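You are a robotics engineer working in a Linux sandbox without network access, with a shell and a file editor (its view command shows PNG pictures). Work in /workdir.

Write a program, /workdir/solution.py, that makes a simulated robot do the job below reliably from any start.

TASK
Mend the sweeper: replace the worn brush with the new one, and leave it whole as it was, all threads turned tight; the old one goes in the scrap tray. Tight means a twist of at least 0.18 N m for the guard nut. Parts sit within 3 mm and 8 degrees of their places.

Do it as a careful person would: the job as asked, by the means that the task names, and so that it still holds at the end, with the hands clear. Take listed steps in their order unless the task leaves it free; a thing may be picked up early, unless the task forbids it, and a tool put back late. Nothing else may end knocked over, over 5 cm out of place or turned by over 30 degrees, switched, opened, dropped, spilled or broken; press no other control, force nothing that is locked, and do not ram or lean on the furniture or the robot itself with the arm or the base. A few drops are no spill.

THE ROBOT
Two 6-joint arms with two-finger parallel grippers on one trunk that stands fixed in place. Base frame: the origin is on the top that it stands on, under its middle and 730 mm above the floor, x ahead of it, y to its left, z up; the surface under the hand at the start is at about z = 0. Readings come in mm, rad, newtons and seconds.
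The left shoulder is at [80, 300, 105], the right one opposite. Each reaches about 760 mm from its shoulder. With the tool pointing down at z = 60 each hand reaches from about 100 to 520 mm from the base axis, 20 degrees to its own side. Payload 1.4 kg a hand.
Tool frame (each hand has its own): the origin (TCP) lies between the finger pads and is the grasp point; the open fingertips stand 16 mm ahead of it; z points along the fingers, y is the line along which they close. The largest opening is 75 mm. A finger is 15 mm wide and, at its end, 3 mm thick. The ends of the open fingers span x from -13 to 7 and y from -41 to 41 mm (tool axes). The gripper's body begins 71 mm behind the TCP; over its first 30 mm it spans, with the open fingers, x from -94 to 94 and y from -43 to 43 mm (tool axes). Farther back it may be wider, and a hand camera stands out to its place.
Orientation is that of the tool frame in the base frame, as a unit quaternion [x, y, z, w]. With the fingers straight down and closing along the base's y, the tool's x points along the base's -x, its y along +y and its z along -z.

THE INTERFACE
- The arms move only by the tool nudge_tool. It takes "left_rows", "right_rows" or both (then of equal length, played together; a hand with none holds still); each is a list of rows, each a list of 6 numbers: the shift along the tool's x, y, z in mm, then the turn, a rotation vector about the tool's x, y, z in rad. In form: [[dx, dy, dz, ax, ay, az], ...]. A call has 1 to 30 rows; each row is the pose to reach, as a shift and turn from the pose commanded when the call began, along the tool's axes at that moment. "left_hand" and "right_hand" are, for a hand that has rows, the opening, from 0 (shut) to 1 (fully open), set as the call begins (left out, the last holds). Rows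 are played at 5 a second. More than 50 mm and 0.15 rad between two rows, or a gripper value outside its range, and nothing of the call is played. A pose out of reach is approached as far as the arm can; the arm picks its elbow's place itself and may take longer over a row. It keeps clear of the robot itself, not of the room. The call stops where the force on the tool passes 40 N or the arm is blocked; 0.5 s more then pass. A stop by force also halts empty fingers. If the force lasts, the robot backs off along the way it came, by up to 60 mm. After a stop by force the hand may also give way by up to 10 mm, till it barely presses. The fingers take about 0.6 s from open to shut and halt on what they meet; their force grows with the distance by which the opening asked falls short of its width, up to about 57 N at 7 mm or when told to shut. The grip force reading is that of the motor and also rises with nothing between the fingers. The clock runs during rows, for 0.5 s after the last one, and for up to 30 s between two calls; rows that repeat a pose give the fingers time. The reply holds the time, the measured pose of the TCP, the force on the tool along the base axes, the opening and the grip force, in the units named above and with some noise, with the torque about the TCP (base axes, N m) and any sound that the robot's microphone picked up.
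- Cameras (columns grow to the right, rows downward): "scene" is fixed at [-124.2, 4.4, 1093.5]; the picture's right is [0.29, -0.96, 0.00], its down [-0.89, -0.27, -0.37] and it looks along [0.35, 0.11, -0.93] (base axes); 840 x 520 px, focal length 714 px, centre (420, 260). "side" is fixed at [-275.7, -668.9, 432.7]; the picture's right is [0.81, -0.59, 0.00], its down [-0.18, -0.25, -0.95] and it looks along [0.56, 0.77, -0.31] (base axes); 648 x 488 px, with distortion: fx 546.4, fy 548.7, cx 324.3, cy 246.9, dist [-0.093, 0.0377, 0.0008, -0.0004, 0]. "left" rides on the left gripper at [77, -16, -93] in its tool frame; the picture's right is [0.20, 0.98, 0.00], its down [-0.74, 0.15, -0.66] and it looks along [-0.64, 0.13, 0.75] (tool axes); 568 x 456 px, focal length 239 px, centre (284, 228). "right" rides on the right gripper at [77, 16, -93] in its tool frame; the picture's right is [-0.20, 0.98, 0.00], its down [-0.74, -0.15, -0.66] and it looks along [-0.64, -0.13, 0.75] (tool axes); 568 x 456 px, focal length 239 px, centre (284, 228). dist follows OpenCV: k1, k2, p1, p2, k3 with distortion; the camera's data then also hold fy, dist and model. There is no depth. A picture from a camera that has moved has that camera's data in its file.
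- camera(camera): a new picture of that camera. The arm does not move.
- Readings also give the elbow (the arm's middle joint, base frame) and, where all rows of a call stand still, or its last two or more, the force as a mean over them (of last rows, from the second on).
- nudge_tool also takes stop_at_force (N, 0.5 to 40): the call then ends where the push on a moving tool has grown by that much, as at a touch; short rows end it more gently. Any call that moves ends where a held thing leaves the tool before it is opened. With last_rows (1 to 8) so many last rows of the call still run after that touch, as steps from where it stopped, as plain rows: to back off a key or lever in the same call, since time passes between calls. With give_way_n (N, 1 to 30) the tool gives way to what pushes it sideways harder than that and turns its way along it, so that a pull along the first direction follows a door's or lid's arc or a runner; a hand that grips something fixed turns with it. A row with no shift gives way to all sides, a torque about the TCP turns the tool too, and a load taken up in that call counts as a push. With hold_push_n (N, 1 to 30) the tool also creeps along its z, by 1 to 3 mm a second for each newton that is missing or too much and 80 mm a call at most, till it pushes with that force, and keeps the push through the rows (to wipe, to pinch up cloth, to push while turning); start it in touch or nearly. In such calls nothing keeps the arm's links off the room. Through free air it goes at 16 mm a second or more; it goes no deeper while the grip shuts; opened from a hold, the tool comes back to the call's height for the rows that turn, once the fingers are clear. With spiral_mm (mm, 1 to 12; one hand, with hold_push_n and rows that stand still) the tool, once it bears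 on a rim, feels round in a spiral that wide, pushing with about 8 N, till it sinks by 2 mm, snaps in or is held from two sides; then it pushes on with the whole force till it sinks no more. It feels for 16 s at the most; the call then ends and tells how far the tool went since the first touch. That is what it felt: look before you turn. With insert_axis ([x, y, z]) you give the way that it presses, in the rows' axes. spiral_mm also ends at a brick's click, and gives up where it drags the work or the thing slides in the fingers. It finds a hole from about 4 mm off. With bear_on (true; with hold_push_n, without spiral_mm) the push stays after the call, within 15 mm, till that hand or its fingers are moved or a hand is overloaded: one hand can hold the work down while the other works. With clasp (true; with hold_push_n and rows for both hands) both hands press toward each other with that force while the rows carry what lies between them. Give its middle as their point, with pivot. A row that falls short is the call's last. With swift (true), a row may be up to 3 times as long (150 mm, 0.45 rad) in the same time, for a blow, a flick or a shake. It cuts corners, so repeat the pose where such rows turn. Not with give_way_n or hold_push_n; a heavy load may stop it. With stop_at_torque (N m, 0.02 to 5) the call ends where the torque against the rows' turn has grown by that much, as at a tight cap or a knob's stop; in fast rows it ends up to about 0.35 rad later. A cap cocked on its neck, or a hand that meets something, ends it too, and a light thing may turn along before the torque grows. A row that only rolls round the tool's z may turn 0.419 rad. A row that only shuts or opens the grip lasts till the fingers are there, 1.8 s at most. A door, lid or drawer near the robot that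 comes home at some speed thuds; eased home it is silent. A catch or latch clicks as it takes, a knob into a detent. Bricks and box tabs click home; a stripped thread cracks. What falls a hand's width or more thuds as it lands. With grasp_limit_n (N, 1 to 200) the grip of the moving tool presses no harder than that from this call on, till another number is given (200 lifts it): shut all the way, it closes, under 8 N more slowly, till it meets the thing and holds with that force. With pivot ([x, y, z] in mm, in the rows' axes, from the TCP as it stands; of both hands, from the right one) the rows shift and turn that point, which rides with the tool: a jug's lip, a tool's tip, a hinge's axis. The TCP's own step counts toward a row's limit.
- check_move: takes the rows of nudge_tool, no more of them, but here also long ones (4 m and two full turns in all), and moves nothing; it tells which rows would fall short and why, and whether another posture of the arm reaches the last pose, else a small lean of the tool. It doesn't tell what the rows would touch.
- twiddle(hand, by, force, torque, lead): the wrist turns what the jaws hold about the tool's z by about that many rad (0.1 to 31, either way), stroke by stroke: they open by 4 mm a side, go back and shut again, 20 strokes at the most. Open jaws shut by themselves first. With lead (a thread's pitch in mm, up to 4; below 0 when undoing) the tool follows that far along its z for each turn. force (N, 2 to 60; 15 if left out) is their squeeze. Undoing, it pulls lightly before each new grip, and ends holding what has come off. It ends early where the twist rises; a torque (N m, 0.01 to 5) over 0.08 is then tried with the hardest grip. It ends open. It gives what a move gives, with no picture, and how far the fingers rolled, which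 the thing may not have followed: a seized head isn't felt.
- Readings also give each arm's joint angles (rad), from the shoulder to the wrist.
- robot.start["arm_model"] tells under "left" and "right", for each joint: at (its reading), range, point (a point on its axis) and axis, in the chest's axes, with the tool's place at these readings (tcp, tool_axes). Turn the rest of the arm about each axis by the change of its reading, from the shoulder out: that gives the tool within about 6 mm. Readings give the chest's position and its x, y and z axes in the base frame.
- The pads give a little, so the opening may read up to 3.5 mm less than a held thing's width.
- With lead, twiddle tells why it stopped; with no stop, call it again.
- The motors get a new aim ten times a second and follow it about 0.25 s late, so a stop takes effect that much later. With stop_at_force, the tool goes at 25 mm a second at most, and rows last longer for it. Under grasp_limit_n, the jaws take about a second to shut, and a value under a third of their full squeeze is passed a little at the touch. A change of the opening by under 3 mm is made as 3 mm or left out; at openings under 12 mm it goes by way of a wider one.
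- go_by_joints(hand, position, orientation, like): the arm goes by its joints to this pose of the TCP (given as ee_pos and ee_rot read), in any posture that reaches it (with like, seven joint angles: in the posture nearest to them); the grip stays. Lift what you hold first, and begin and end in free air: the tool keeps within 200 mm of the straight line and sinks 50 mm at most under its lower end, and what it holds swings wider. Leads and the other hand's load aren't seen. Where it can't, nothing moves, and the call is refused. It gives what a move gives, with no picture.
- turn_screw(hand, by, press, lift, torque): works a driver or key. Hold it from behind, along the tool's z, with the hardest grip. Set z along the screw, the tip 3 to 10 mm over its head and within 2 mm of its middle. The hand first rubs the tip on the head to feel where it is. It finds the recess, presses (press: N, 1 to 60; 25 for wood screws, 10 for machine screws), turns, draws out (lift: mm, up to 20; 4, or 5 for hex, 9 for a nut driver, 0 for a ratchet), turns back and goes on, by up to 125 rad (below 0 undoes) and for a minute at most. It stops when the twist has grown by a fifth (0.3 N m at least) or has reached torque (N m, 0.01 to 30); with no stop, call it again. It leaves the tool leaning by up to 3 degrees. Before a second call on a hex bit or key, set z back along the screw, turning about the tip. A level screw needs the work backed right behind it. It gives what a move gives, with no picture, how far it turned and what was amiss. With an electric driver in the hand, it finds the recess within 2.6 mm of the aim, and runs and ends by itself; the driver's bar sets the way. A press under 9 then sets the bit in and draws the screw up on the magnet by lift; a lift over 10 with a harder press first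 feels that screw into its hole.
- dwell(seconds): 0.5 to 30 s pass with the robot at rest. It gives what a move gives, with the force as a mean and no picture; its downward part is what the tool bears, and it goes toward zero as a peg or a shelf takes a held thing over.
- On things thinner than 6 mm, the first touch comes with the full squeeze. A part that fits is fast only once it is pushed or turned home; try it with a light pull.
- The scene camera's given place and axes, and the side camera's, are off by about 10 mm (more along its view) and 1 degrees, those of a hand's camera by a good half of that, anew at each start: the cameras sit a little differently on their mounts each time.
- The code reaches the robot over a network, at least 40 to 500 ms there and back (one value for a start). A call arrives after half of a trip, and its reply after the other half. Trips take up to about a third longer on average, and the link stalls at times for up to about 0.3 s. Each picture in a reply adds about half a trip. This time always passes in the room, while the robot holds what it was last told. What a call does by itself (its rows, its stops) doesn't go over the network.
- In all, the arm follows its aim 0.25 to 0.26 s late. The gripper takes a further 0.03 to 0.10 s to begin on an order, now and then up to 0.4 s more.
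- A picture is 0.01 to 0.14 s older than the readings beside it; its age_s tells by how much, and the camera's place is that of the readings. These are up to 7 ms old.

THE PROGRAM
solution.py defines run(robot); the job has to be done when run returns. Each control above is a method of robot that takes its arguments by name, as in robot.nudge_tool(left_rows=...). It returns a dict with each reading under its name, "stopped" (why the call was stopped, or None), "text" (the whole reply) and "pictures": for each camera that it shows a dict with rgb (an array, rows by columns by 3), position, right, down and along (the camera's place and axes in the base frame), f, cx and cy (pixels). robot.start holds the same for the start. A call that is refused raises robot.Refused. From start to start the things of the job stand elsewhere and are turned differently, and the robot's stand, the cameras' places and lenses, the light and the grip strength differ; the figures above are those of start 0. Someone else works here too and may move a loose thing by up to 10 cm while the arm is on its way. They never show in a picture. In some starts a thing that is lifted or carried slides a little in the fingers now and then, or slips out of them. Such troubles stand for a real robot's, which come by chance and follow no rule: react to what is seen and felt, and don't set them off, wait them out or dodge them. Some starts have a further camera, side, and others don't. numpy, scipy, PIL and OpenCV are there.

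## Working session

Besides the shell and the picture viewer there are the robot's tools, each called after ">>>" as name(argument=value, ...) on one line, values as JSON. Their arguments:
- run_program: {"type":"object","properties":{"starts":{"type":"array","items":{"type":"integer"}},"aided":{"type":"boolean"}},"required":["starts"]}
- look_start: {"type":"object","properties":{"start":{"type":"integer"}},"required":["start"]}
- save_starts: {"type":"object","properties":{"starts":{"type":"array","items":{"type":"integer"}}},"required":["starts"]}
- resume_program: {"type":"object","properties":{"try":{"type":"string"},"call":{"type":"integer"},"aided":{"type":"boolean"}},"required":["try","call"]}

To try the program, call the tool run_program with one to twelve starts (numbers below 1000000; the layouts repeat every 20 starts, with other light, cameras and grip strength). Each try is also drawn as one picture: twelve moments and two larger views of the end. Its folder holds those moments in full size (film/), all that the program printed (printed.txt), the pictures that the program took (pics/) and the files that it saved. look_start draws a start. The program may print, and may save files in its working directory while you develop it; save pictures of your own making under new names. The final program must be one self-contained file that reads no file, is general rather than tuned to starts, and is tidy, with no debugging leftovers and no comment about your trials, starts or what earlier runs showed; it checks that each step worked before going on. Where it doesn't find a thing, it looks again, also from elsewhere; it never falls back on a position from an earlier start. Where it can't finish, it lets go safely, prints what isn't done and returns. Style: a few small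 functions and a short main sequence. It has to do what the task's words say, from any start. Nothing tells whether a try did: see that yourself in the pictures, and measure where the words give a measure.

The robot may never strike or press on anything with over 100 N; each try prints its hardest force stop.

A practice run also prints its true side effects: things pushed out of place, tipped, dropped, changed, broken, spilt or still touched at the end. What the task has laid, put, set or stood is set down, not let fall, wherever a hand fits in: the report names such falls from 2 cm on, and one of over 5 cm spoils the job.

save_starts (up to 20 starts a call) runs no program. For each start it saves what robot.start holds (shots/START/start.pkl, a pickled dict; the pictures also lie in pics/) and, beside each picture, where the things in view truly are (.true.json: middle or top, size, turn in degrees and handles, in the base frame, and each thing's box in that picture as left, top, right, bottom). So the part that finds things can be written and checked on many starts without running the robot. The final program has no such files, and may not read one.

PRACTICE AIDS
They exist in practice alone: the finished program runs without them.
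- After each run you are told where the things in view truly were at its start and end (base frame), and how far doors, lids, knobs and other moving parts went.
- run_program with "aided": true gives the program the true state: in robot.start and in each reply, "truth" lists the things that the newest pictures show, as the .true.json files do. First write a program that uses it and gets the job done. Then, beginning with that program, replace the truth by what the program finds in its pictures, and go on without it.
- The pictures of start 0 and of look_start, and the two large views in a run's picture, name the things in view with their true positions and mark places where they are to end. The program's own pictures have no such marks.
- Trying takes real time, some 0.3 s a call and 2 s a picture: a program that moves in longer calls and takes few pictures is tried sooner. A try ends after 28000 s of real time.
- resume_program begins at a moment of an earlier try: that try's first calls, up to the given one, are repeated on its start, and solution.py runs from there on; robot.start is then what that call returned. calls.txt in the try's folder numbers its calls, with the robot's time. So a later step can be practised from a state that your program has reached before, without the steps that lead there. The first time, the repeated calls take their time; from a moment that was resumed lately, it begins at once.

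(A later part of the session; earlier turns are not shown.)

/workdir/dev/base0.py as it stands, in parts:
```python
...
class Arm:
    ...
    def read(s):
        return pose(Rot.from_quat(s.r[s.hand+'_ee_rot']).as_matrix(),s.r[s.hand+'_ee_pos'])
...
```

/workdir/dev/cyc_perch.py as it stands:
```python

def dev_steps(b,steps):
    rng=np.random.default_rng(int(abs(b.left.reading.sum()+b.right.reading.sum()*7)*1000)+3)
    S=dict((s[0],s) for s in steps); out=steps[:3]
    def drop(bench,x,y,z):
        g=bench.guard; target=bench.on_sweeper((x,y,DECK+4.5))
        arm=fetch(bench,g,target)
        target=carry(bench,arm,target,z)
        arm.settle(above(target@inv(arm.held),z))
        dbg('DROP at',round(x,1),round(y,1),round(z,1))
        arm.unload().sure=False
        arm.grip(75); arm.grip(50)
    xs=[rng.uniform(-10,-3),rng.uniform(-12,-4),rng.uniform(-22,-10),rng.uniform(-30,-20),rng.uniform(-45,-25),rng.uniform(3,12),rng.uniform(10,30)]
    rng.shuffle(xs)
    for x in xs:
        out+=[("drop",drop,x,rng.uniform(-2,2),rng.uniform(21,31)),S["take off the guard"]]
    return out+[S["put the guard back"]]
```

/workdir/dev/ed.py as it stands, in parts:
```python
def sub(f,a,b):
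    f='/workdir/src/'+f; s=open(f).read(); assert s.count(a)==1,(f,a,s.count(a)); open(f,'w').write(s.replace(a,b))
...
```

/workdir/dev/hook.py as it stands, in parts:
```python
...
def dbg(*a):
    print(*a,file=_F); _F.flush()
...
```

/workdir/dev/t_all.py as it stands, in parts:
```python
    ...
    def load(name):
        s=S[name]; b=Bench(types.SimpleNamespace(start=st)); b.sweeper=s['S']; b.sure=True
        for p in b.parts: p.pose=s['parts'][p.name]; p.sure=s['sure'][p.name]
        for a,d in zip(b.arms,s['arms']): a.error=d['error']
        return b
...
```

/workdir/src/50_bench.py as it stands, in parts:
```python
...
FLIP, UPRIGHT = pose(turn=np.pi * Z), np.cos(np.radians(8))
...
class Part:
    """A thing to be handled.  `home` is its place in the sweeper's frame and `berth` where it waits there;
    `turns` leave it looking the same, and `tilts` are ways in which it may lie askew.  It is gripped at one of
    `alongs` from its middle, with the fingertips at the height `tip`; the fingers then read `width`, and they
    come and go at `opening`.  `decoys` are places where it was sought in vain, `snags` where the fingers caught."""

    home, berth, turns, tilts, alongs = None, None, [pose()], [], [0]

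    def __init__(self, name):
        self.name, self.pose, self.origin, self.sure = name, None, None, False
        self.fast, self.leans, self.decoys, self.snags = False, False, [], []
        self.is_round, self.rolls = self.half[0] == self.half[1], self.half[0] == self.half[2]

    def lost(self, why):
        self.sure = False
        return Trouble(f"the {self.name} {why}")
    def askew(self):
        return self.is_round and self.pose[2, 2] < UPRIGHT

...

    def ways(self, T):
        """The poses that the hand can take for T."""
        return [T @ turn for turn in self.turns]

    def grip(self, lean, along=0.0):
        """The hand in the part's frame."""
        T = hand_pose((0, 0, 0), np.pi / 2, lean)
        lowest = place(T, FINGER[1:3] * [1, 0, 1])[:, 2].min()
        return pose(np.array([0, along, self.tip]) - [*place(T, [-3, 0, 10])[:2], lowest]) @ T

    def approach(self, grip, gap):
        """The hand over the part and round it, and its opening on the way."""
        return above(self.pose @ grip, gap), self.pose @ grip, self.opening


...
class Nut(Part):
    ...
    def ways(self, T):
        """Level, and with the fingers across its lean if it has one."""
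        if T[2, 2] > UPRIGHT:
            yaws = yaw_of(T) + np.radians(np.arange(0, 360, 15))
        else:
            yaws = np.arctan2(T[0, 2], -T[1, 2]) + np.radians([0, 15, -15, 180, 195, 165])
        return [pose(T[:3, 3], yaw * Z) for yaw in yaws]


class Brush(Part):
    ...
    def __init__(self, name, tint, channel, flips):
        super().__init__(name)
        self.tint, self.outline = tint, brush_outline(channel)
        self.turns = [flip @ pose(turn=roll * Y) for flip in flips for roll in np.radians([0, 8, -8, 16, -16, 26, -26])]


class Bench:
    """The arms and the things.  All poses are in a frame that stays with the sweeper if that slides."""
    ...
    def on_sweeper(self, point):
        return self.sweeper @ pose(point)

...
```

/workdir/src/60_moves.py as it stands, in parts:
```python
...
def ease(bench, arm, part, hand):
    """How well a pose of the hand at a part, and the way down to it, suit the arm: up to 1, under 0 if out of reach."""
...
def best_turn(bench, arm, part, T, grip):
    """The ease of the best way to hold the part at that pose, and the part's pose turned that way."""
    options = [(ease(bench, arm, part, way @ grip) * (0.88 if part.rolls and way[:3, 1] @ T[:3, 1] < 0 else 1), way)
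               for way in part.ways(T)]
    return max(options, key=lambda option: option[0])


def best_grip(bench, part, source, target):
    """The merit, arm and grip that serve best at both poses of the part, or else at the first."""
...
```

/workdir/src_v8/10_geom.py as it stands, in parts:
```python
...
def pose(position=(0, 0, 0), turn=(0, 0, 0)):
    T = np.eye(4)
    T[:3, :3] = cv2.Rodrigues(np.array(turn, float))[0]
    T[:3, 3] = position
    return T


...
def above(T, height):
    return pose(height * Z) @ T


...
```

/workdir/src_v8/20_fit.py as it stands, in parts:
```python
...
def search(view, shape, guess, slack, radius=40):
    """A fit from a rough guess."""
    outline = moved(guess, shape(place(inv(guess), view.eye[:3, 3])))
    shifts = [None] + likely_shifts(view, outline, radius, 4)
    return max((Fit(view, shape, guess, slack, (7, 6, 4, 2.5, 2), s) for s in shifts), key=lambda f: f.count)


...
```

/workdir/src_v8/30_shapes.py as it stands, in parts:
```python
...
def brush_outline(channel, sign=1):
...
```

```bash
cd /workdir; cat > dev/perch.py <<'E'
import sys,re,glob
for d in sorted(glob.glob(f'/workdir/runs/{sys.argv[1]}')):
    print('==',d.split('/')[-1]); row=None; rows=[]
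    for l in open(d+'/dbg.txt'):
        if l.startswith('DROP'): row=[l.strip()[8:]]; rows.append(row); first=True
        elif row is None: continue
        elif l.startswith('  TRUE') and 'brush guard' in l and len(row)<3 and not any(r.startswith('loc') for r in row):
            m=re.search(r"'brush guard', (\[.*?\]), (\S+), (\d+)",l); row[1:]=[f'true{m[1]} tilt {m[3]}']
        elif l.startswith('  locate guard') and first: row.append('loc'+l.strip()[12:]); first=False
        elif l.startswith('down'): row.append('dn'+l.split(']')[2].strip()+']')
        elif l.startswith('pick'): row.append('w'+l.split()[2])
        elif l.startswith('TROUBLE'): row.append('!'+''.join(w[0] for w in l.split()[4:]))
        elif l.startswith('STATE take off the guard'): row.append('OK'); row=None
    for r in rows: print('  ',re.sub(r'\s+',' ',' '.join(r))[:230])
E
python dev/perch.py '025*'
```

```text
== 025_start40
   -16.5 0.9 22.4 true[278.0, 91.0, 87.0] tilt 22 loc [-21.4 0.9 86.1] [ -0. -22.9 0. ] dn[-0.4 0.2 0.9] w56.8 OK
   -34.1 -0.4 25.1 true[254.0, 89.0, 77.0] tilt 0 loc [-44.7 0.5 74.2] [ 0.4 -2. 0.3] dn[-0.4 -1.3 -0.2] w56.8 OK
   -29.0 1.1 27.7 true[254.0, 90.0, 77.0] tilt 0 loc [-45.8 0.2 76.1] [ 0.1 -0. 0.2] dn[-1.3 -1. 0.4] w56.8 OK
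   -5.6 0.7 27.3 true[275.0, 92.0, 86.0] tilt 20 loc [-24.3 1.5 85.7] [ -0.1 -22.1 0. ] dn[-1.9 -1.3 1.7] w56.8 OK
   3.6 1.1 21.1 true[307.0, 90.0, 92.0] tilt 33 loc [-17. 117.5 73.5] [ -2. -11.1 -1.8] !wwihb !ioor !ioor !ioor !ioor !ioor !ioor !wwihb !wwihb !ioor !wwihb !wwihb
== 025_start41
   -23.9 1.2 27.0 true[372.0, -59.0, 86.0] tilt 19 loc [-27.4 0.8 85.1] [ 0.3 -19.9 0.3] dn[0. 0.2 0.8] w56.8 OK
   -12.0 0.8 24.9 true[378.0, -60.0, 87.0] tilt 22 loc [-17.7 -0.3 82.4] [ -0.7 -25.6 -0.6] dn[0.1 0.2 1.5] w56.8 OK
   -39.2 -0.5 23.7 true[354.0, -62.0, 77.0] tilt 0 loc [-45. -1.9 76. ] [ 0.1 -0.1 0.9] dn[-0.2 0.7 -0.4] w56.8 OK
   -9.9 0.4 24.5 true[376.0, -59.0, 86.0] tilt 21 loc [-24.2 1.1 86.7] [ -0.6 -17.8 -0.6] dn[0.5 0. 2.] w56.8 OK
   13.8 1.7 29.5 true[422.0, -58.0, 87.0] tilt 22 loc [22.7 1.3 86.3] [ 0.1 21.2 0.2] !ioor !ioor !ioor !ioor !ioor !ioor !ioor !ioor !ioor !ioor !ioor !ioor
== 025_start42
   -39.1 -0.1 21.8 true[253.0, 41.0, 77.0] tilt 0 loc [-46.5 0.8 75.9] [ 0.1 0. -0.1] dn[-0. 0.2 0.2] w56.8 OK
   -10.2 1.0 30.4 true[278.0, 43.0, 87.0] tilt 21 loc [-20.9 3.8 84.3] [ 0.3 -24.7 0.2] dn[-0.1 0.7 2.8] w56.8 OK
   24.7 -1.8 28.1 true[327.0, 38.0, 87.0] tilt 18 loc [29.4 -2. 84.1] [ 0.4 17.8 0.6] dn[ 2.6 -0.4 0.4] w56.8 OK
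   -25.9 1.9 25.8 true[272.0, 42.0, 86.0] tilt 19 loc [-26.9 0.2 83.7] [ -0.3 -22.1 -0.2] dn[-0.7 -0.3 2.2] w56.8 OK
   10.8 0.8 29.5 true[323.0, 41.0, 87.0] tilt 22 loc [23.4 0.7 85.8] [-0.2 21.1 -0.4] dn[ 1.7 -0. 0.8] w56.8 !so !ioor !ioor !ioor !ioor !wwihb !wf !wf !ioor !wwihb !wwihb dn[ 1.3 -0.7 1.2] w56.8 !itwotg
== 025_start43
   -7.9 -0.5 28.8 true[375.0, 41.0, 86.0] tilt 20 loc [-20. 1.1 80.8] [ 0.5 -25.5 0.5] dn[ 0.4 -0.1 -0.4] w56.8 OK
   16.4 -0.1 24.7 true[422.0, 40.0, 87.0] tilt 22 loc [23.3 0. 85.8] [-0.1 20.8 -0.1] !ioor !ioor !ioor !ioor !ioor !ioor !ioor !wwihb !ioor !ioor !ioor !ioor
== 025_start44
   -22.0 -1.2 30.5 true[376.0, -10.0, 87.0] tilt 21 loc [-23.5 -0.6 86.7] [ -0.5 -19.1 -0.5] dn[-0.8 0.8 2.5] w56.8 OK
   -40.2 1.2 29.7 true[353.0, -6.0, 77.0] tilt 0 loc [-47.2 3.8 76.8] [-0.1 0. 0.2] dn[-0.8 -0.2 -1.1] w56.8 OK
   -5.0 -0.0 22.6 true[376.0, -11.0, 86.0] tilt 21 loc [-18.5 -1.1 80.9] [ -0.6 -25.6 -0.5] dn[-1.3 0.3 2.5] w56.8 OK
   4.8 -0.3 28.4 true[412.0, -10.0, 90.0] tilt 24 loc [15.1 -0.3 87.8] [-0.7 23.5 -3.1] !ioor !ioor !ioor !ioor !ioor !ioor !ioor !ioor !ioor !ioor !ioor !ioor
== 025_start46
   -7.7 -1.6 29.0 true[374.0, -112.0, 86.0] tilt 20 loc [-25.6 -1.8 86.1] [ -0.3 -18.2 -0.2] dn[-0.1 0.8 0.9] w56.8 OK
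   -14.1 -0.8 26.5 true[383.0, -112.0, 88.0] tilt 24 loc [-10.2 -3.8 79.7] [ -0.8 -30. -0.6] dn[-0.7 -1.1 0.4] w56.8 OK
   15.8 0.5 26.4 true[419.0, -112.0, 88.0] tilt 24 loc [41.1 -7.9 68.4] [ 0.8 19.9 1.4] !ioor !ioor !ioor !ioor !ioor !ioor !ioor !ioor !ioor !ioor !ioor !ioor
== 025_start48
   -8.7 0.1 30.9 true[327.0, -10.0, 87.0] tilt 21 loc [-21.7 0.5 84.1] [ 0.3 -24. 0.2] dn[0.1 1.8 2.8] w56.9 OK
   -38.2 1.0 27.1 true[303.0, -8.0, 77.0] tilt 0 loc [-45.6 2.5 74.2] [ 0.4 -1.4 0.1] dn[ 0.6 -0.1 -0.6] w56.9 OK
   12.0 1.0 22.6 true[373.0, -12.0, 87.0] tilt 22 loc [24.6 -1.5 84.6] [ 0. 21. 0.1] !ioor !ioor !ioor !ioor !ioor !ioor !wwihb !wf !wf !wf !wwihb !ioor
== 025_start58
   -8.7 -1.6 27.4 true[326.0, 39.0, 86.0] tilt 21 loc [-22.8 -0.7 84.5] [ 0.1 -23. -0. ] dn[-0.5 1.6 2.] w56.8 OK
   -20.2 -1.8 23.4 true[326.0, 37.0, 86.0] tilt 20 loc [-21.8 -2.9 83.3] [ -0.5 -23.3 -0.4] dn[ 0. -0.3 1.2] w56.8 OK
   -27.9 1.8 27.5 true[321.0, 41.0, 86.0] tilt 19 loc [-21.7 2.4 77.4] [ 0.2 -26.6 0.2] dn[-0.5 -1.1 0.8] w56.8 OK
   -8.0 -1.2 30.5 true[327.0, 38.0, 87.0] tilt 21 loc [-21.6 -1.5 84.8] [ -0. -23.1 0. ] dn[-0.9 0.9 2.] w56.8 OK
   -31.4 0.7 22.3 true[304.0, 42.0, 77.0] tilt 0 loc [-45.8 1.6 76.2] [ 0. -0. 0.4] dn[-0.2 0.6 -0.8] w57.1 OK
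   18.6 -1.2 22.3 true[371.0, 39.0, 87.0] tilt 23 loc [23.3 -0.6 85.9] [-0.2 21. -0.3] !ioor !ioor !ioor !ioor !ioor !wwihb !ioor !ioor !wf !ioor !ioor !ioor
```

```bash
cd /workdir; cat > /tmp/reach.py <<'E'
import pickle,numpy as np,glob,os
os.chdir('/tmp')
src=''.join(l for f in sorted(glob.glob('/workdir/src/[0-8]*.py')) for l in open(f) if not l.rstrip().endswith('#D'))
exec(src)
class R: start=pickle.load(open('/workdir/shots/0/start.pkl','rb'))
b=Bench(R)
for c in [(300,90),(300,40),(350,40),(350,-10),(400,40),(400,-10),(400,-60),(400,-110)]:
    b.sweeper=pose((*c,0)); row=[]
    for t in (-33,-22,0,5,10,15,22):
        T=b.sweeper@pose((np.sign(t)*22,0,80),np.radians(t)*Y)
        row.append(round(float(best_grip(b,b.guard,T,b.on_sweeper(b.guard.berth))[0]),2))
    print(c,row)
print(np.degrees(b.left.limits).round())
E
python /tmp/reach.py; n=$(grep -n "slipped out" runs/025_start42/dbg.txt | cut -d: -f1); sed -n "$((n-16)),\$p" runs/025_start42/dbg.txt | grep "TRUE\|locate\|TROUBLE\|^grip\|^held\|^pick\|load\|lower\|^set\|SLID" | cut -c1-200
```

```text
(300, 90) [0.63, 0.76, 1.03, 0.97, 0.81, 0.43, -0.01]
(300, 40) [0.64, 0.76, 1.04, 0.96, 0.81, 0.58, -0.01]
(350, 40) [0.63, 0.76, 1.03, 0.87, 0.47, -0.01, -0.02]
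(350, -10) [0.63, 0.76, 1.0, 0.87, 0.35, -0.01, -0.02]
(400, 40) [0.63, 0.76, 1.0, 0.24, -0.01, -0.01, -0.06]
(400, -10) [0.63, 0.76, 0.93, 0.1, -0.02, -0.02, -0.05]
(400, -60) [0.59, 0.73, 0.94, 0.31, -0.02, -0.02, -0.05]
(400, -110) [0.59, 0.71, 0.93, 0.34, -0.01, -0.01, -0.05]
[[-148.  173.]
 [ -88.  118.]
 [   2.  175.]
 [ -88.   88.]
 [   2.  178.]
 [-118.  118.]]
  locate guard [22.1  1.6 86.8] [-0.1 21.1 -0. ]
pick guard 56.8 59.2 [-0.4 -1.1 -0.6] [ 0.2 -0.1 -0.2]
held 201 0.86 [-0.3 -1.  -3.5] [ 0.2 -0.3 -0.4]
  TRUE [('brush guard', [322.0, 41.0, 108.0], -90.0, 22)]
  TRUE [('brush guard', [318.0, 42.0, 92.0], -90.0, 13)]
  TRUE [('brush guard', [321.0, 42.0, 87.0], -90.0, 22)]
TROUBLE 322 the guard slipped out
  locate guard [21.9  1.7 86.1] [-0.1 21.8 -0.1]
grip guard [(np.float64(-0.0), 'r', '[ -0.  -86.9  13. ] [-113.4  113.4   25.1]')]
TROUBLE 324 the guard is out of reach
  locate guard [22.3  1.6 85.7] [-0.2 21.7 -0.3]
grip guard [(np.float64(-0.0), 'r', '[ -0.  -86.9  13. ] [-113.4  113.4   25.1]')]
TROUBLE 326 the guard is out of reach
  locate guard [22.2  1.6 85.7] [-0.2 21.7 -0.3]
grip guard [(np.float64(-0.0), 'r', '[ -0.  -86.9  13. ] [-113.4  113.4   25.1]')]
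TROUBLE 328 the guard is out of reach
  locate guard [22.4  1.6 85.6] [-0.2 21.7 -0.2]
grip guard [(np.float64(-0.0), 'r', '[ -0.  -86.9  13. ] [-113.4  113.4   25.1]')]
TROUBLE 330 the guard is out of reach
  locate guard False
  locate guard False
  locate guard False
  locate guard False
  locate guard False
  locate guard False
  locate guard False
  locate guard [  36.1 -103.9   76.2] [-3.4 19.2 -8.5]
grip guard [(np.float64(0.04), 'r', '[-0.  -6.9 13. ] [-113.4  113.4   25.1]')]
  locate guard False
TROUBLE 349 the guard wasn't where it had been
  locate guard False
  locate guard False
  locate guard False
  locate guard False
  locate guard False
  locate guard False
  locate guard False
  locate guard False
  locate guard False
  TRUE [('cube', [270.0, -800.0, 50.0], 21.0, 0), ('desk lamp switch', [597.0, -710.0, 52.0], None, None)]
  locate guard False
  locate guard False
  locate guard False
  locate guard False
  locate guard False
  locate guard False
  locate guard False
  locate guard False
  locate guard False
  locate guard False
  locate guard False
TROUBLE 390 the guard wasn't found
  locate guard False
  locate guard False
  locate guard False
  locate guard False
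  locate guard False
  locate guard False
  locate guard False
  locate guard False
  locate guard False
  locate guard False
  locate guard False
  locate guard False
  locate guard False
  locate guard False
  locate guard False
  locate guard False
  locate guard False
  locate guard False
  locate guard False
  locate guard False
TROUBLE 431 the guard wasn't found
  locate guard False
  locate guard False
  locate guard False
  locate guard False
  locate guard False
  locate guard False
  locate guard [44.9 47.5 73.1] [-2.4 20.7 -6.2]
grip guard [(np.float64(-0.0), 'r', '[ -0.  -86.9  13. ] [-113.4  113.4   25.1]')]
TROUBLE 445 the guard is out of reach
  locate guard [39.6 39.1 65.7] [-2.2 17.7 -2.7]
grip guard [(np.float64(0.04), 'l', '[ 0.   6.9 13. ] [113.4 113.4 -25.1]')]
  locate guard False
TROUBLE 450 the guard wasn't where it had been
  locate guard False
  locate guard [23.3 31.9 81.9] [-0.2 19.7 -0.1]
grip guard [(np.float64(0.19), 'l', '[ 0.   6.9 13. ] [113.4 113.4 -25.1]')]
  locate guard [20.6 95.2 86.5] [-0.6 21.2 -0.1]
TROUBLE 456 the guard wasn't where it had been
grip guard [(np.float64(0.0), 'l', '[ -0.  -73.1  13. ] [113.4 113.4 -25.1]')]
  locate guard [20.6 89.7 86.6] [-0.6 21.2 -0.1]
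  locate guard [17.3 79.3 86.7] [-0.4 -8.6  0. ]
  locate guard [21.7 79.2 84.4] [-0.1 19.9  0. ]
  locate guard [20.5 72.9 86. ] [-0.3 19.9 -0.1]
pick guard 56.8 59.3 [-1.7  1.2 -0.9] [-0.4 -0.4  0.1]
held 79 0.59 [-0.3  0.7 -2. ] [ 0.4  0.2 -0.1]
  TRUE [('brush guard', [322.0, 42.0, 110.0], -90.0, 21)]
  TRUE [('brush guard', [323.0, 42.0, 118.0], -90.0, 21)]
  TRUE [('brush guard', [239.0, -32.0, 104.0], -90.0, 2)]
  TRUE [('brush guard', [239.0, -32.0, 100.0], -90.0, 3)]
  load guard 44 0.33 [ 0.  -0.  -0.1] | 92 [  0.1 -12.   -2.1] [-1.7 -0.   0.1] at [-61.   -2.   98.1] [ 0.  0. -0.]
  SLID
  lower True [-1.  -0.2  0.1]
set guard [  7.1 -13.8  17.1] [-4.3 -2.  -0.1]
TROUBLE 481 something was in the way of the guard
  lower True [0.3 0.2 0.1]
  TRUE [('brush guard', [238.0, -33.0, 91.0], -89.0, 24)]
```

```bash
cd /workdir; grep -n "\.ways(\|\.turns\|askew\|\.leans" src/*.py; cat src/70_nuts.py; sed -n '/^def spot/,$p' src/20_fit.py; grep -n "def tinted" -A8 src/20_fit.py
```

```text
src/50_bench.py:29:    `turns` leave it looking the same, and `tilts` are ways in which it may lie askew.  It is gripped at one of
src/50_bench.py:37:        self.fast, self.leans, self.decoys, self.snags = False, False, [], []
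src/50_bench.py:44:    def askew(self):
src/50_bench.py:52:        return [T @ turn for turn in self.turns]
src/50_bench.py:108:        self.turns = [flip @ pose(turn=roll * Y) for flip in flips for roll in np.radians([0, 8, -8, 16, -16, 26, -26])]
src/60_moves.py:128:               for way in part.ways(T)]
src/60_moves.py:158:        if gap < 40 and part.askew():
src/60_moves.py:169:    part.leans = part.askew()
src/60_moves.py:291:    set_down(bench, arm, target, 20 if part.leans else 10)
src/60_moves.py:329:    if best_turn(bench, arm, part, target, inv(arm.held))[0] > 0 and not part.leans:
# ---------------------------------------------------------------- the nuts

PITCH, THREAD, TIGHT = 1.0, 6.0, 0.27


class Wrench:
    """An arm that turns its nut in strokes, between the angles `first` and `last` about the stud."""

    def __init__(self, bench, arm):
        self.arm, self.nut = arm, bench.nuts[arm]
        self.stud = bench.on_sweeper(self.nut.home)
        make_way_for(bench, arm)
        self.plan()
        travel(bench, arm, self.hand((self.first + self.last) / 2, 32), self.nut.opening)
        bench.look(arm)
        self.plan()
        for angle in (self.last, (self.first + self.last) / 2, self.first):
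            arm.go(self.hand(angle, 22))
            bench.look(arm)
        arm.go(self.hand(self.first, 16), wiggle=1)
        arm.go(self.hand(self.first), pace=3, shake=0.4, wiggle=0.4)
        dbg('  descent', (arm.true_pose() - self.hand(self.first))[:3, 3].round(1))  #D

    def hand(self, angle, lift=0.0):
        return self.stud @ pose((np.clip(self.nut.height, 0, THREAD) + lift) * Z, angle * Z) @ self.grip

    def has_room(self, angle):
        return self.arm.room(self.hand(angle, -3), self.hand(angle, 22)) > 0.06

    def plan(self):
        """Takes the first grip that leaves room for long strokes, or else the best."""
        way = self.stud[:3, 3] - self.arm.pivots[0]
        middle, options = np.arctan2(way[1], way[0]) - np.pi / 2 - yaw_of(self.stud), []
        for lean in LEANS:
            self.grip, ends = self.nut.grip(lean), [middle, middle]
            for i, step in enumerate((-0.13, 0.13)):
                while abs(ends[i] - middle) < 1.25 and self.has_room(ends[i] + step):
                    ends[i] += step
            options.append((self.grip, *ends))
        self.grip, self.first, self.last = max(options, key=lambda option: min(option[2] - option[1], 2.1))
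        self.lead = (self.last - self.first) / (2 * np.pi) * PITCH
        dbg('strokes', np.degrees([np.arccos(-self.grip[2, 2]), self.first - middle, self.last - middle]).round())  #D
        if self.last - self.first < 0.6:
            raise Trouble(f"the {self.arm.name} arm has no room to turn its nut")

    def turn(self, start, end, squeeze, lift, step=0.28):
        """Grips the nut with that squeeze (mm) and turns it."""
        shares = [0, 0, 0, *np.linspace(0, 1, int(abs(end - start) / step) + 2), 1]
        self.arm.follow([self.hand(start + share * (end - start), share * lift) for share in shares],
                        self.nut.width - squeeze, swift=step > 0.15)
        self.check_grip()
        self.nut.height += np.sign(end - start) * self.lead
        self.nut.pose = above(self.stud, np.clip(self.nut.height, 0, THREAD))
        dbg('  turn', squeeze, round(self.nut.height, 1), (self.arm.true_pose() - self.hand(end))[:3, 3].round(1))  #D

    def swing_back(self, start, end):
        """Opens the hand and turns it, with the fingertips lifted off the guard."""
        way = [self.hand(angle, 4) for angle in np.linspace(start, end, int(abs(end - start) / 0.28) + 2)]
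        goals = [self.hand(start)] * 3 + way + [self.hand(end)] * 2
        if self.arm.follow(goals, self.nut.width + 12, swift=True, stop_at_torque=0.4):
            raise Trouble(f"the fingers caught beside the {self.nut.name}")
        self.arm.note_sag(0)
        if (self.arm.true_pose() - self.hand(end))[2, 3] > 2:
            self.arm.follow([self.hand(end, -1)] * 2)
        dbg('  swing', round(self.nut.height, 1), (self.arm.true_pose() - self.hand(end))[:3, 3].round(1))  #D

    def check_grip(self):
        if abs(self.arm.width - self.nut.width) > 2.5:
            raise self.nut.lost("wasn't between the fingers")

    def draws_off(self):
        """Pulls lightly, and lifts the nut off if it follows."""
        arm, before = self.arm, self.arm.reading[2, 3]
        arm.follow([self.hand(self.last, lift) for lift in (3.5, 7, 7, 7)])
        dbg('pull', round(self.nut.height, 1), round(arm.reading[2, 3] - before, 1), arm.force)  #D
        if arm.reading[2, 3] - before > 2:
            arm.load, arm.held, self.nut.fast = self.nut, inv(self.grip), False
            if arm.go(self.hand(self.last, 12), pace=3, stop_at_force=7):
                arm.load, self.nut.fast = None, True
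        return not self.nut.fast

    def twists_tight(self):
        """A clockwise stroke in small steps, which ends where the twist has risen to TIGHT."""
        self.arm.grip(self.nut.width - 7)
        self.check_grip()
        twists = [0.0, 0.0]
        for angle in np.arange(self.last - 0.12, self.first, -0.12):
            self.arm.follow([self.hand(angle, -1.5)] * 3)
            twists.append(self.arm.twist)
            if np.mean(twists[-3:]) > TIGHT:
                dbg('TIGHT', round(self.nut.height, 2), np.round(twists[2:], 2))  #D
                return True
        dbg('twist', round(self.nut.height, 2), np.round(twists[2:], 2))  #D
        self.nut.height -= self.lead
        return False


def on_stud(bench, nut):
    find(bench, nut)
    return nut.fast and apart(nut.pose, bench.on_sweeper(nut.home)) < 9


def unscrew(bench, arm):
    """Turns the nut off its stud and ends holding it."""
    wrench = Wrench(bench, arm)
    nut, first, last = wrench.nut, wrench.first, wrench.last
    for stroke in range(int(2 * THREAD / wrench.lead)):
        wrench.turn(first, last, 7, wrench.lead, 0.28 if stroke else 0.14)
        if nut.height > THREAD - 1.5 and wrench.draws_off():
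            return
        wrench.swing_back(last, first)
    raise Trouble(f"the {nut.name} didn't come off")


def screw_down(bench, arm):
    """Runs the nut down its stud, the last turns slowly, and tightens it."""
    wrench = Wrench(bench, arm)
    nut, first, last = wrench.nut, wrench.first, wrench.last
    while nut.height > -THREAD:
        wrench.swing_back(first, last)
        if nut.height > THREAD - 0.7:
            wrench.turn(last, first, 4.5, -5, 0.14)
        elif nut.height > 0.3 + wrench.lead:
            wrench.turn(last, first, 4.5, -1.5)
        elif wrench.twists_tight():
            arm.load, arm.held = nut, inv(wrench.grip)
            let_go(arm)
            return confirm(bench, bench.look(arm), nut, wrench.stud, 3)
    nut.height, nut.fast = THREAD, False
    raise nut.lost("didn't get tight")


def spot(view, tint, half, around, radius):
    """Level poses near a point at which a footprint covers pixels of that tint, the best first."""
    step, is_round = float(np.clip(half[0] / 7, 1.5, 6)), half[0] == half[1]
    points, cells = around + grid(*[radius + half[1]] * 2, step), grid(*[norm(half[:2]) + 4 * step] * 2, step)
    tinted, seen = view.tinted(tint, points)
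    yaws, scores = [0] if is_round else np.radians(np.arange(-88, 90, 4)), []
    for yaw in yaws:
        local = abs(place(pose(turn=-yaw * Z), cells))
        beyond = norm(local, axis=-1) - half[0] if is_round else (local - half)[..., :2].max(-1)
        border = (beyond > step) & (beyond < 4 * step)
        scores.append(mean_under(tinted - 0.25 * seen, beyond < 0) - 0.5 * mean_under(tinted, border))
    best, found = np.max(scores, 0) * (norm(points - around, axis=-1) < radius), []
    while best.max() > 0.12 and len(found) < (8 if is_round else 3):
        i = np.unravel_index(np.argmax(best), best.shape)
        found.append(pose(points[i], yaws[np.argmax([score[i] for score in scores])] * Z))
        best[norm(points - points[i], axis=-1) < max(half[1], 20)] = 0
    return found


87:    def tinted(self, tint, points):
88-        colours, seen = self.sample(points)
89-        levels = colours / self.white / np.percentile(self.smooth[..., 1], 85)
90-        return tint(*np.moveaxis(levels, -1, 0)) & seen, seen
91-
92-    def trace(self, outline):
93-        """Pixels and uphill normals of an outline that is given in the camera's frame."""
94-        at = self.pixels(outline[:, :3])
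95-        tangent = unit(self.pixels(outline[:, :3] + 0.1 * outline[:, 3:6]) - at)
```

```bash
cd /workdir; python3 - <<'E'
exec(open('dev/ed.py').read())
sub('50_bench.py','''    """A thing to be handled.  `home` is its place in the sweeper's frame and `berth` where it waits there;
    `turns` leave it looking the same, and `tilts` are ways in which it may lie askew.  It is gripped at one of
    `alongs` from its middle, with the fingertips at the height `tip`; the fingers then read `width`, and they
    come and go at `opening`.  `decoys` are places where it was sought in vain, `snags` where the fingers caught."""

    home, berth, turns, tilts, alongs = None, None, [pose()], [], [0]
''','''    """A thing to be handled.  `home` is its place in the sweeper's frame, `berth` where it waits there, and `tilts`
    are turns by which it may lie askew.  `ways` gives the poses that the hand can take it to have, each with a liking.
    It is gripped at one of `alongs` from its middle, with the fingertips at the height `tip`; the fingers then read
    `width`, and they come and go at `opening`.  `decoys` are places where it was sought in vain, and `snags` are
    where the fingers caught."""

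    home, berth, tilts, alongs = None, None, [], [0]
''')
sub('50_bench.py','''    def ways(self, T):
        """The poses that the hand can take for T."""
        return [T @ turn for turn in self.turns]

''','')
sub('50_bench.py','''    def approach(self, grip, gap):
        """Square to its face;''','''    def ways(self, T):
        """As it lies or, if it is tilted, more nearly level with its lower edge."""
        tilt = T[2, 0]
        return [(liking, above(T @ pose(turn=share * np.arcsin(tilt) * Y), -share * abs(tilt) * self.half[0]))
                for share, liking in ((0, 1), (0.5, 0.3), (1, 0.2)) if not share or abs(tilt) > 0.05]

    def approach(self, grip, gap):
        """Square to its face;''')
sub('50_bench.py','return [pose(T[:3, 3], yaw * Z) for yaw in yaws]','return [(1, pose(T[:3, 3], yaw * Z)) for yaw in yaws]')
sub('50_bench.py','''        self.tint, self.outline = tint, brush_outline(channel)
        self.turns = [flip @ pose(turn=roll * Y) for flip in flips for roll in np.radians([0, 8, -8, 16, -16, 26, -26])]
''','''        self.tint, self.outline, self.flips = tint, brush_outline(channel), flips

    def ways(self, T):
        """Rolled a little, and end for end where that doesn't matter."""
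        rolls = [pose(turn=roll * Y) for roll in np.radians([0, 8, -8, 16, -16, 26, -26])]
        return [(0.88 if flip is FLIP else 1, T @ flip @ roll) for flip in self.flips for roll in rolls]
''')
sub('60_moves.py','''    options = [(ease(bench, arm, part, way @ grip) * (0.88 if part.rolls and way[:3, 1] @ T[:3, 1] < 0 else 1), way)
               for way in part.ways(T)]
''','''    options = [(liking * ease(bench, arm, part, way @ grip), way) for liking, way in part.ways(T)]
''')
sub('60_moves.py','''    part.leans = part.askew()
    part.pose = best_turn(bench, arm, part, part.pose, grip)[1]
''','''    way = best_turn(bench, arm, part, part.pose, grip)[1]
    part.leans, part.pose = not part.rolls and way[:3, 2] @ part.pose[:3, 2] < UPRIGHT, way
''')
s=open('dev/cyc_perch.py').read()
a=s.index('    xs=['); b=s.index('    rng.shuffle')
s=s[:a]+'    xs=[rng.uniform(-4,-2),rng.uniform(2,4),rng.uniform(3,5),rng.uniform(5,12),rng.uniform(10,30),rng.uniform(-20,-5)]\n'+s[b:]
s=s.replace('rng.uniform(21,31)','rng.uniform(19.5,27)').replace('rng.uniform(-2,2)','rng.uniform(-1.2,1.2)')
open('dev/cyc_perch.py','w').write(s)
E
python /tmp/reach.py | head -8; dev/mk.sh dev/cyc_perch.py
```

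```text
(300, 90) [0.63, 0.76, 1.03, 0.97, 0.81, 0.43, 0.24]
(300, 40) [0.64, 0.76, 1.04, 0.96, 0.81, 0.58, 0.24]
(350, 40) [0.63, 0.76, 1.03, 0.87, 0.47, 0.25, 0.21]
(350, -10) [0.63, 0.76, 1.0, 0.87, 0.35, 0.24, 0.2]
(400, 40) [0.63, 0.76, 1.0, 0.24, 0.19, 0.19, 0.2]
(400, -10) [0.63, 0.76, 0.93, 0.19, 0.19, 0.19, 0.19]
(400, -60) [0.59, 0.73, 0.94, 0.31, 0.19, 0.19, 0.19]
(400, -110) [0.59, 0.71, 0.93, 0.34, 0.19, 0.19, 0.19]
```

>>> run_program(starts=[40,41,42,43,44,46], aided=true)

```text
start 40: the program ran to its end; ended at 918 s after 486 calls; force stops 0; side effects: none; picture: runs/026_start40/film.png
truly, at the start (base frame, mm): brush middle [294.0, -236.0, 25.0], turned -102.0 degrees; brush guard middle [300.0, 90.0, 77.0], turned -90.0 degrees; guard nut middle [300.0, 187.0, 87.0], turned -90.0 degrees; guard nut middle [300.0, -7.0, 87.0], turned -90.0 degrees; worn brush middle [300.0, 90.0, 67.0], turned -90.0 degrees; scrap tray top [210.0, 410.0, 4.0], turned -90.0 degrees; left drive wheel middle [268.0, 232.0, 67.0], turned to -0.0 degrees (shut 0.0, open 360.0); brush holder middle [293.0, -236.0, 13.0], turned -12.0 degrees; service leaflet middle [502.0, 459.0, 133.0], turned -86.0 degrees; upturned sweeper middle [300.0, 90.0, 49.0], turned -90.0 degrees; scrap tray middle [210.0, 410.0, 15.0], turned -90.0 degrees; right drive wheel middle [268.0, -52.0, 67.0], turned to -0.0 degrees (shut 0.0, open 360.0); desk lamp middle [520.0, -699.0, 258.0], turned -30.0 degrees
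truly, at the end (base frame, mm): brush middle [294.0, -236.0, 25.0], turned -102.0 degrees; brush guard middle [299.0, 90.0, 77.0], turned -90.0 degrees; guard nut middle [173.0, 149.0, 78.0], turned -122.0 degrees; guard nut middle [173.0, 32.0, 78.0], turned -63.0 degrees; worn brush middle [301.0, 90.0, 66.0], turned -90.0 degrees; scrap tray top [210.0, 410.0, 4.0], turned -90.0 degrees; scrap tray middle [210.0, 410.0, 15.0], turned -90.0 degrees; left drive wheel middle [268.0, 232.0, 67.0], turned to -0.0 degrees (shut 0.0, open 360.0); brush holder middle [293.0, -236.0, 13.0], turned -12.0 degrees; service leaflet middle [502.0, 459.0, 133.0], turned -86.0 degrees; upturned sweeper middle [300.0, 90.0, 49.0], turned -90.0 degrees; right drive wheel middle [268.0, -52.0, 67.0], turned to -0.0 degrees (shut 0.0, open 360.0); cube bin middle [210.0, -720.0, 93.0], turned -90.0 degrees
truly, parts that move: left drive wheel turns from 0 (shut) to 360 (open) degrees: -0 at the start, -0 to -0 on the way, -0 at the end; right drive wheel turns from 0 (shut) to 360 (open) degrees: -0 at the start, -0 to -0 on the way, -0 at the end
Trouble: the guard wasn't between the fingers
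The sweeper is mended.

start 41: the program ran to its end; ended at 839 s after 456 calls; force stops 0; side effects: none; picture: runs/026_start41/film.png
truly, at the start (base frame, mm): brush middle [382.0, -344.0, 25.0], turned -96.0 degrees; brush guard middle [400.0, -60.0, 77.0], turned -90.0 degrees; guard nut middle [400.0, 37.0, 87.0], turned -90.0 degrees; guard nut middle [400.0, -157.0, 87.0], turned -90.0 degrees; worn brush middle [400.0, -60.0, 67.0], turned -90.0 degrees; scrap tray top [310.0, 260.0, 4.0], turned -90.0 degrees; right drive wheel middle [368.0, -202.0, 67.0], turned to -0.0 degrees (shut 0.0, open 360.0); brush holder middle [382.0, -344.0, 13.0], turned -6.0 degrees; scrap tray middle [310.0, 260.0, 15.0], turned -90.0 degrees; service leaflet middle [590.0, 309.0, 133.0], turned -91.0 degrees; left drive wheel middle [368.0, 82.0, 67.0], turned to -0.0 degrees (shut 0.0, open 360.0); upturned sweeper middle [400.0, -60.0, 49.0], turned -90.0 degrees
truly, at the end (base frame, mm): brush middle [382.0, -344.0, 25.0], turned -96.0 degrees; brush guard middle [401.0, -60.0, 77.0], turned -90.0 degrees; guard nut middle [274.0, -1.0, 78.0], turned -65.0 degrees; guard nut middle [274.0, -119.0, 78.0], turned -68.0 degrees; worn brush middle [401.0, -60.0, 66.0], turned -90.0 degrees; scrap tray top [310.0, 260.0, 4.0], turned -90.0 degrees; scrap tray middle [310.0, 260.0, 15.0], turned -90.0 degrees; brush holder middle [382.0, -344.0, 13.0], turned -6.0 degrees; right drive wheel middle [368.0, -202.0, 67.0], turned to 0.0 degrees (shut 0.0, open 360.0); left drive wheel middle [369.0, 82.0, 67.0], turned to 0.0 degrees (shut 0.0, open 360.0); service leaflet middle [590.0, 309.0, 133.0], turned -91.0 degrees; upturned sweeper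 middle [401.0, -60.0, 49.0], turned -90.0 degrees
truly, parts that move: right drive wheel turns from 0 (shut) to 360 (open) degrees: -0 at the start, -0 to -0 on the way, 0 at the end; left drive wheel turns from 0 (shut) to 360 (open) degrees: -0 at the start, -0 to -0 on the way, 0 at the end
The sweeper is mended.

start 42: the program ran to its end; ended at 1053 s after 516 calls; force stops 0; side effects: none; picture: runs/026_start42/film.png
truly, at the start (base frame, mm): brush middle [276.0, -305.0, 25.0], turned -109.0 degrees; brush guard middle [300.0, 40.0, 77.0], turned -90.0 degrees; guard nut middle [300.0, 137.0, 87.0], turned -90.0 degrees; guard nut middle [300.0, -57.0, 87.0], turned -90.0 degrees; worn brush middle [300.0, 40.0, 67.0], turned -90.0 degrees; scrap tray top [210.0, 360.0, 4.0], turned -90.0 degrees; brush holder middle [275.0, -305.0, 13.0], turned -19.0 degrees; service leaflet middle [527.0, 414.0, 133.0], turned -88.0 degrees; left drive wheel middle [268.0, 182.0, 67.0], turned to -0.0 degrees (shut 0.0, open 360.0); scrap tray middle [210.0, 360.0, 15.0], turned -90.0 degrees; right drive wheel middle [268.0, -102.0, 67.0], turned to -0.0 degrees (shut 0.0, open 360.0); upturned sweeper middle [300.0, 40.0, 49.0], turned -90.0 degrees; desk lamp middle [520.0, -749.0, 258.0], turned -30.0 degrees
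truly, at the end (base frame, mm): brush middle [276.0, -305.0, 25.0], turned -109.0 degrees; brush guard middle [300.0, 41.0, 77.0], turned -90.0 degrees; guard nut middle [174.0, 97.0, 78.0], turned -114.0 degrees; guard nut middle [173.0, -19.0, 78.0], turned -47.0 degrees; worn brush middle [300.0, 40.0, 66.0], turned -90.0 degrees; scrap tray middle [210.0, 360.0, 15.0], turned -90.0 degrees; brush holder middle [275.0, -305.0, 13.0], turned -19.0 degrees; left drive wheel middle [269.0, 182.0, 67.0], turned to 0.0 degrees (shut 0.0, open 360.0); right drive wheel middle [268.0, -102.0, 67.0], turned to 0.0 degrees (shut 0.0, open 360.0); service leaflet middle [527.0, 414.0, 133.0], turned -88.0 degrees; upturned sweeper middle [300.0, 40.0, 49.0], turned -90.0 degrees; cube bin middle [210.0, -770.0, 93.0], turned -90.0 degrees
truly, parts that move: left drive wheel turns from 0 (shut) to 360 (open) degrees: -0 at the start, -0 to -0 on the way, 0 at the end; right drive wheel turns from 0 (shut) to 360 (open) degrees: -0 at the start, -0 to -0 on the way, 0 at the end
Trouble: the guard wasn't between the fingers
Trouble: the guard wasn't where it had been
Trouble: the guard slipped out
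The sweeper is mended.

start 43: the program ran to its end; ended at 1085 s after 501 calls; force stops 0; side effects: none; picture: runs/026_start43/film.png
truly, at the start (base frame, mm): brush middle [309.0, -282.0, 25.0], turned -72.0 degrees; brush guard middle [400.0, 40.0, 77.0], turned -90.0 degrees; guard nut middle [400.0, 137.0, 87.0], turned -90.0 degrees; guard nut middle [400.0, -57.0, 87.0], turned -90.0 degrees; worn brush middle [400.0, 40.0, 67.0], turned -90.0 degrees; scrap tray top [310.0, 360.0, 4.0], turned -90.0 degrees; left drive wheel middle [368.0, 182.0, 67.0], turned to -0.0 degrees (shut 0.0, open 360.0); brush holder middle [308.0, -282.0, 13.0], turned 18.0 degrees; scrap tray middle [310.0, 360.0, 15.0], turned -90.0 degrees; right drive wheel middle [368.0, -102.0, 67.0], turned to -0.0 degrees (shut 0.0, open 360.0); service leaflet middle [616.0, 410.0, 133.0], turned -89.0 degrees; upturned sweeper middle [400.0, 40.0, 49.0], turned -90.0 degrees
truly, at the end (base frame, mm): brush middle [309.0, -282.0, 25.0], turned -72.0 degrees; brush guard middle [400.0, 41.0, 77.0], turned -90.0 degrees; guard nut middle [274.0, 97.0, 78.0], turned -112.0 degrees; guard nut middle [272.0, -19.0, 78.0], turned -34.0 degrees; worn brush middle [401.0, 40.0, 66.0], turned -90.0 degrees; scrap tray top [310.0, 360.0, 4.0], turned -90.0 degrees; scrap tray middle [310.0, 360.0, 15.0], turned -90.0 degrees; brush holder middle [308.0, -282.0, 13.0], turned 18.0 degrees; left drive wheel middle [368.0, 182.0, 67.0], turned to -0.0 degrees (shut 0.0, open 360.0); right drive wheel middle [368.0, -102.0, 67.0], turned to -0.0 degrees (shut 0.0, open 360.0); upturned sweeper middle [400.0, 40.0, 49.0], turned -90.0 degrees; service leaflet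 middle [616.0, 410.0, 133.0], turned -89.0 degrees; cube bin middle [310.0, -770.0, 93.0], turned -90.0 degrees
truly, parts that move: left drive wheel turns from 0 (shut) to 360 (open) degrees: -0 at the start, -0 to -0 on the way, -0 at the end; right drive wheel turns from 0 (shut) to 360 (open) degrees: -0 at the start, -0 to -0 on the way, -0 at the end
Trouble: the guard needs another grip
The sweeper is mended.

start 44: the program ran to its end; ended at 1046 s after 506 calls; force stops 0; side effects: none; picture: runs/026_start44/film.png
truly, at the start (base frame, mm): brush middle [257.0, -288.0, 25.0], turned -80.0 degrees; brush guard middle [400.0, -10.0, 77.0], turned -90.0 degrees; guard nut middle [400.0, 87.0, 87.0], turned -90.0 degrees; guard nut middle [400.0, -107.0, 87.0], turned -90.0 degrees; worn brush middle [400.0, -10.0, 67.0], turned -90.0 degrees; scrap tray top [310.0, 310.0, 4.0], turned -90.0 degrees; scrap tray middle [310.0, 310.0, 15.0], turned -90.0 degrees; right drive wheel middle [368.0, -152.0, 67.0], turned to -0.0 degrees (shut 0.0, open 360.0); left drive wheel middle [368.0, 132.0, 67.0], turned to -0.0 degrees (shut 0.0, open 360.0); brush holder middle [256.0, -288.0, 13.0], turned 10.0 degrees; service leaflet middle [624.0, 357.0, 133.0], turned -91.0 degrees; upturned sweeper middle [400.0, -10.0, 49.0], turned -90.0 degrees
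truly, at the end (base frame, mm): brush middle [257.0, -288.0, 25.0], turned -80.0 degrees; brush guard middle [400.0, -10.0, 77.0], turned -90.0 degrees; guard nut middle [274.0, 49.0, 78.0], turned -99.0 degrees; guard nut middle [273.0, -68.0, 78.0], turned -62.0 degrees; worn brush middle [401.0, -10.0, 66.0], turned -90.0 degrees; scrap tray top [310.0, 310.0, 4.0], turned -90.0 degrees; brush holder middle [256.0, -288.0, 13.0], turned 10.0 degrees; scrap tray middle [310.0, 310.0, 15.0], turned -90.0 degrees; right drive wheel middle [368.0, -152.0, 67.0], turned to 0.0 degrees (shut 0.0, open 360.0); left drive wheel middle [368.0, 132.0, 67.0], turned to 0.0 degrees (shut 0.0, open 360.0); service leaflet middle [624.0, 357.0, 133.0], turned -91.0 degrees; upturned sweeper middle [400.0, -10.0, 49.0], turned -90.0 degrees
truly, parts that move: right drive wheel turns from 0 (shut) to 360 (open) degrees: -0 at the start, -0 to -0 on the way, 0 at the end; left drive wheel turns from 0 (shut) to 360 (open) degrees: -0 at the start, -0 to -0 on the way, 0 at the end
Trouble: the guard slipped out
The sweeper is mended.

start 46: the program ran to its end; ended at 909 s after 513 calls; force stops 0; side effects: none; picture: runs/026_start46/film.png
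truly, at the start (base frame, mm): brush middle [358.0, -401.0, 25.0], turned -120.0 degrees; brush guard middle [400.0, -110.0, 77.0], turned -90.0 degrees; guard nut middle [400.0, -13.0, 87.0], turned -90.0 degrees; guard nut middle [400.0, -207.0, 87.0], turned -90.0 degrees; worn brush middle [400.0, -110.0, 67.0], turned -90.0 degrees; scrap tray top [310.0, 210.0, 4.0], turned -90.0 degrees; right drive wheel middle [368.0, -252.0, 67.0], turned to -0.0 degrees (shut 0.0, open 360.0); scrap tray middle [310.0, 210.0, 15.0], turned -90.0 degrees; brush holder middle [358.0, -401.0, 13.0], turned -30.0 degrees; service leaflet middle [592.0, 256.0, 133.0], turned -89.0 degrees; upturned sweeper middle [400.0, -110.0, 49.0], turned -90.0 degrees; left drive wheel middle [368.0, 32.0, 67.0], turned to -0.0 degrees (shut 0.0, open 360.0)
truly, at the end (base frame, mm): brush middle [358.0, -401.0, 25.0], turned -120.0 degrees; brush guard middle [401.0, -110.0, 77.0], turned -90.0 degrees; guard nut middle [273.0, -51.0, 78.0], turned -58.0 degrees; guard nut middle [276.0, -168.0, 78.0], turned -79.0 degrees; worn brush middle [400.0, -110.0, 66.0], turned -90.0 degrees; scrap tray top [310.0, 210.0, 4.0], turned -90.0 degrees; scrap tray middle [310.0, 210.0, 15.0], turned -90.0 degrees; brush holder middle [358.0, -401.0, 13.0], turned -30.0 degrees; right drive wheel middle [368.0, -252.0, 67.0], turned to -0.0 degrees (shut 0.0, open 360.0); upturned sweeper middle [400.0, -110.0, 49.0], turned -90.0 degrees; left drive wheel middle [369.0, 32.0, 67.0], turned to -0.0 degrees (shut 0.0, open 360.0); service leaflet middle [592.0, 256.0, 133.0], turned -89.0 degrees
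truly, parts that move: right drive wheel turns from 0 (shut) to 360 (open) degrees: -0 at the start, -0 to -0 on the way, -0 at the end; left drive wheel turns from 0 (shut) to 360 (open) degrees: -0 at the start, -0 to -0 on the way, -0 at the end
The sweeper is mended.
```

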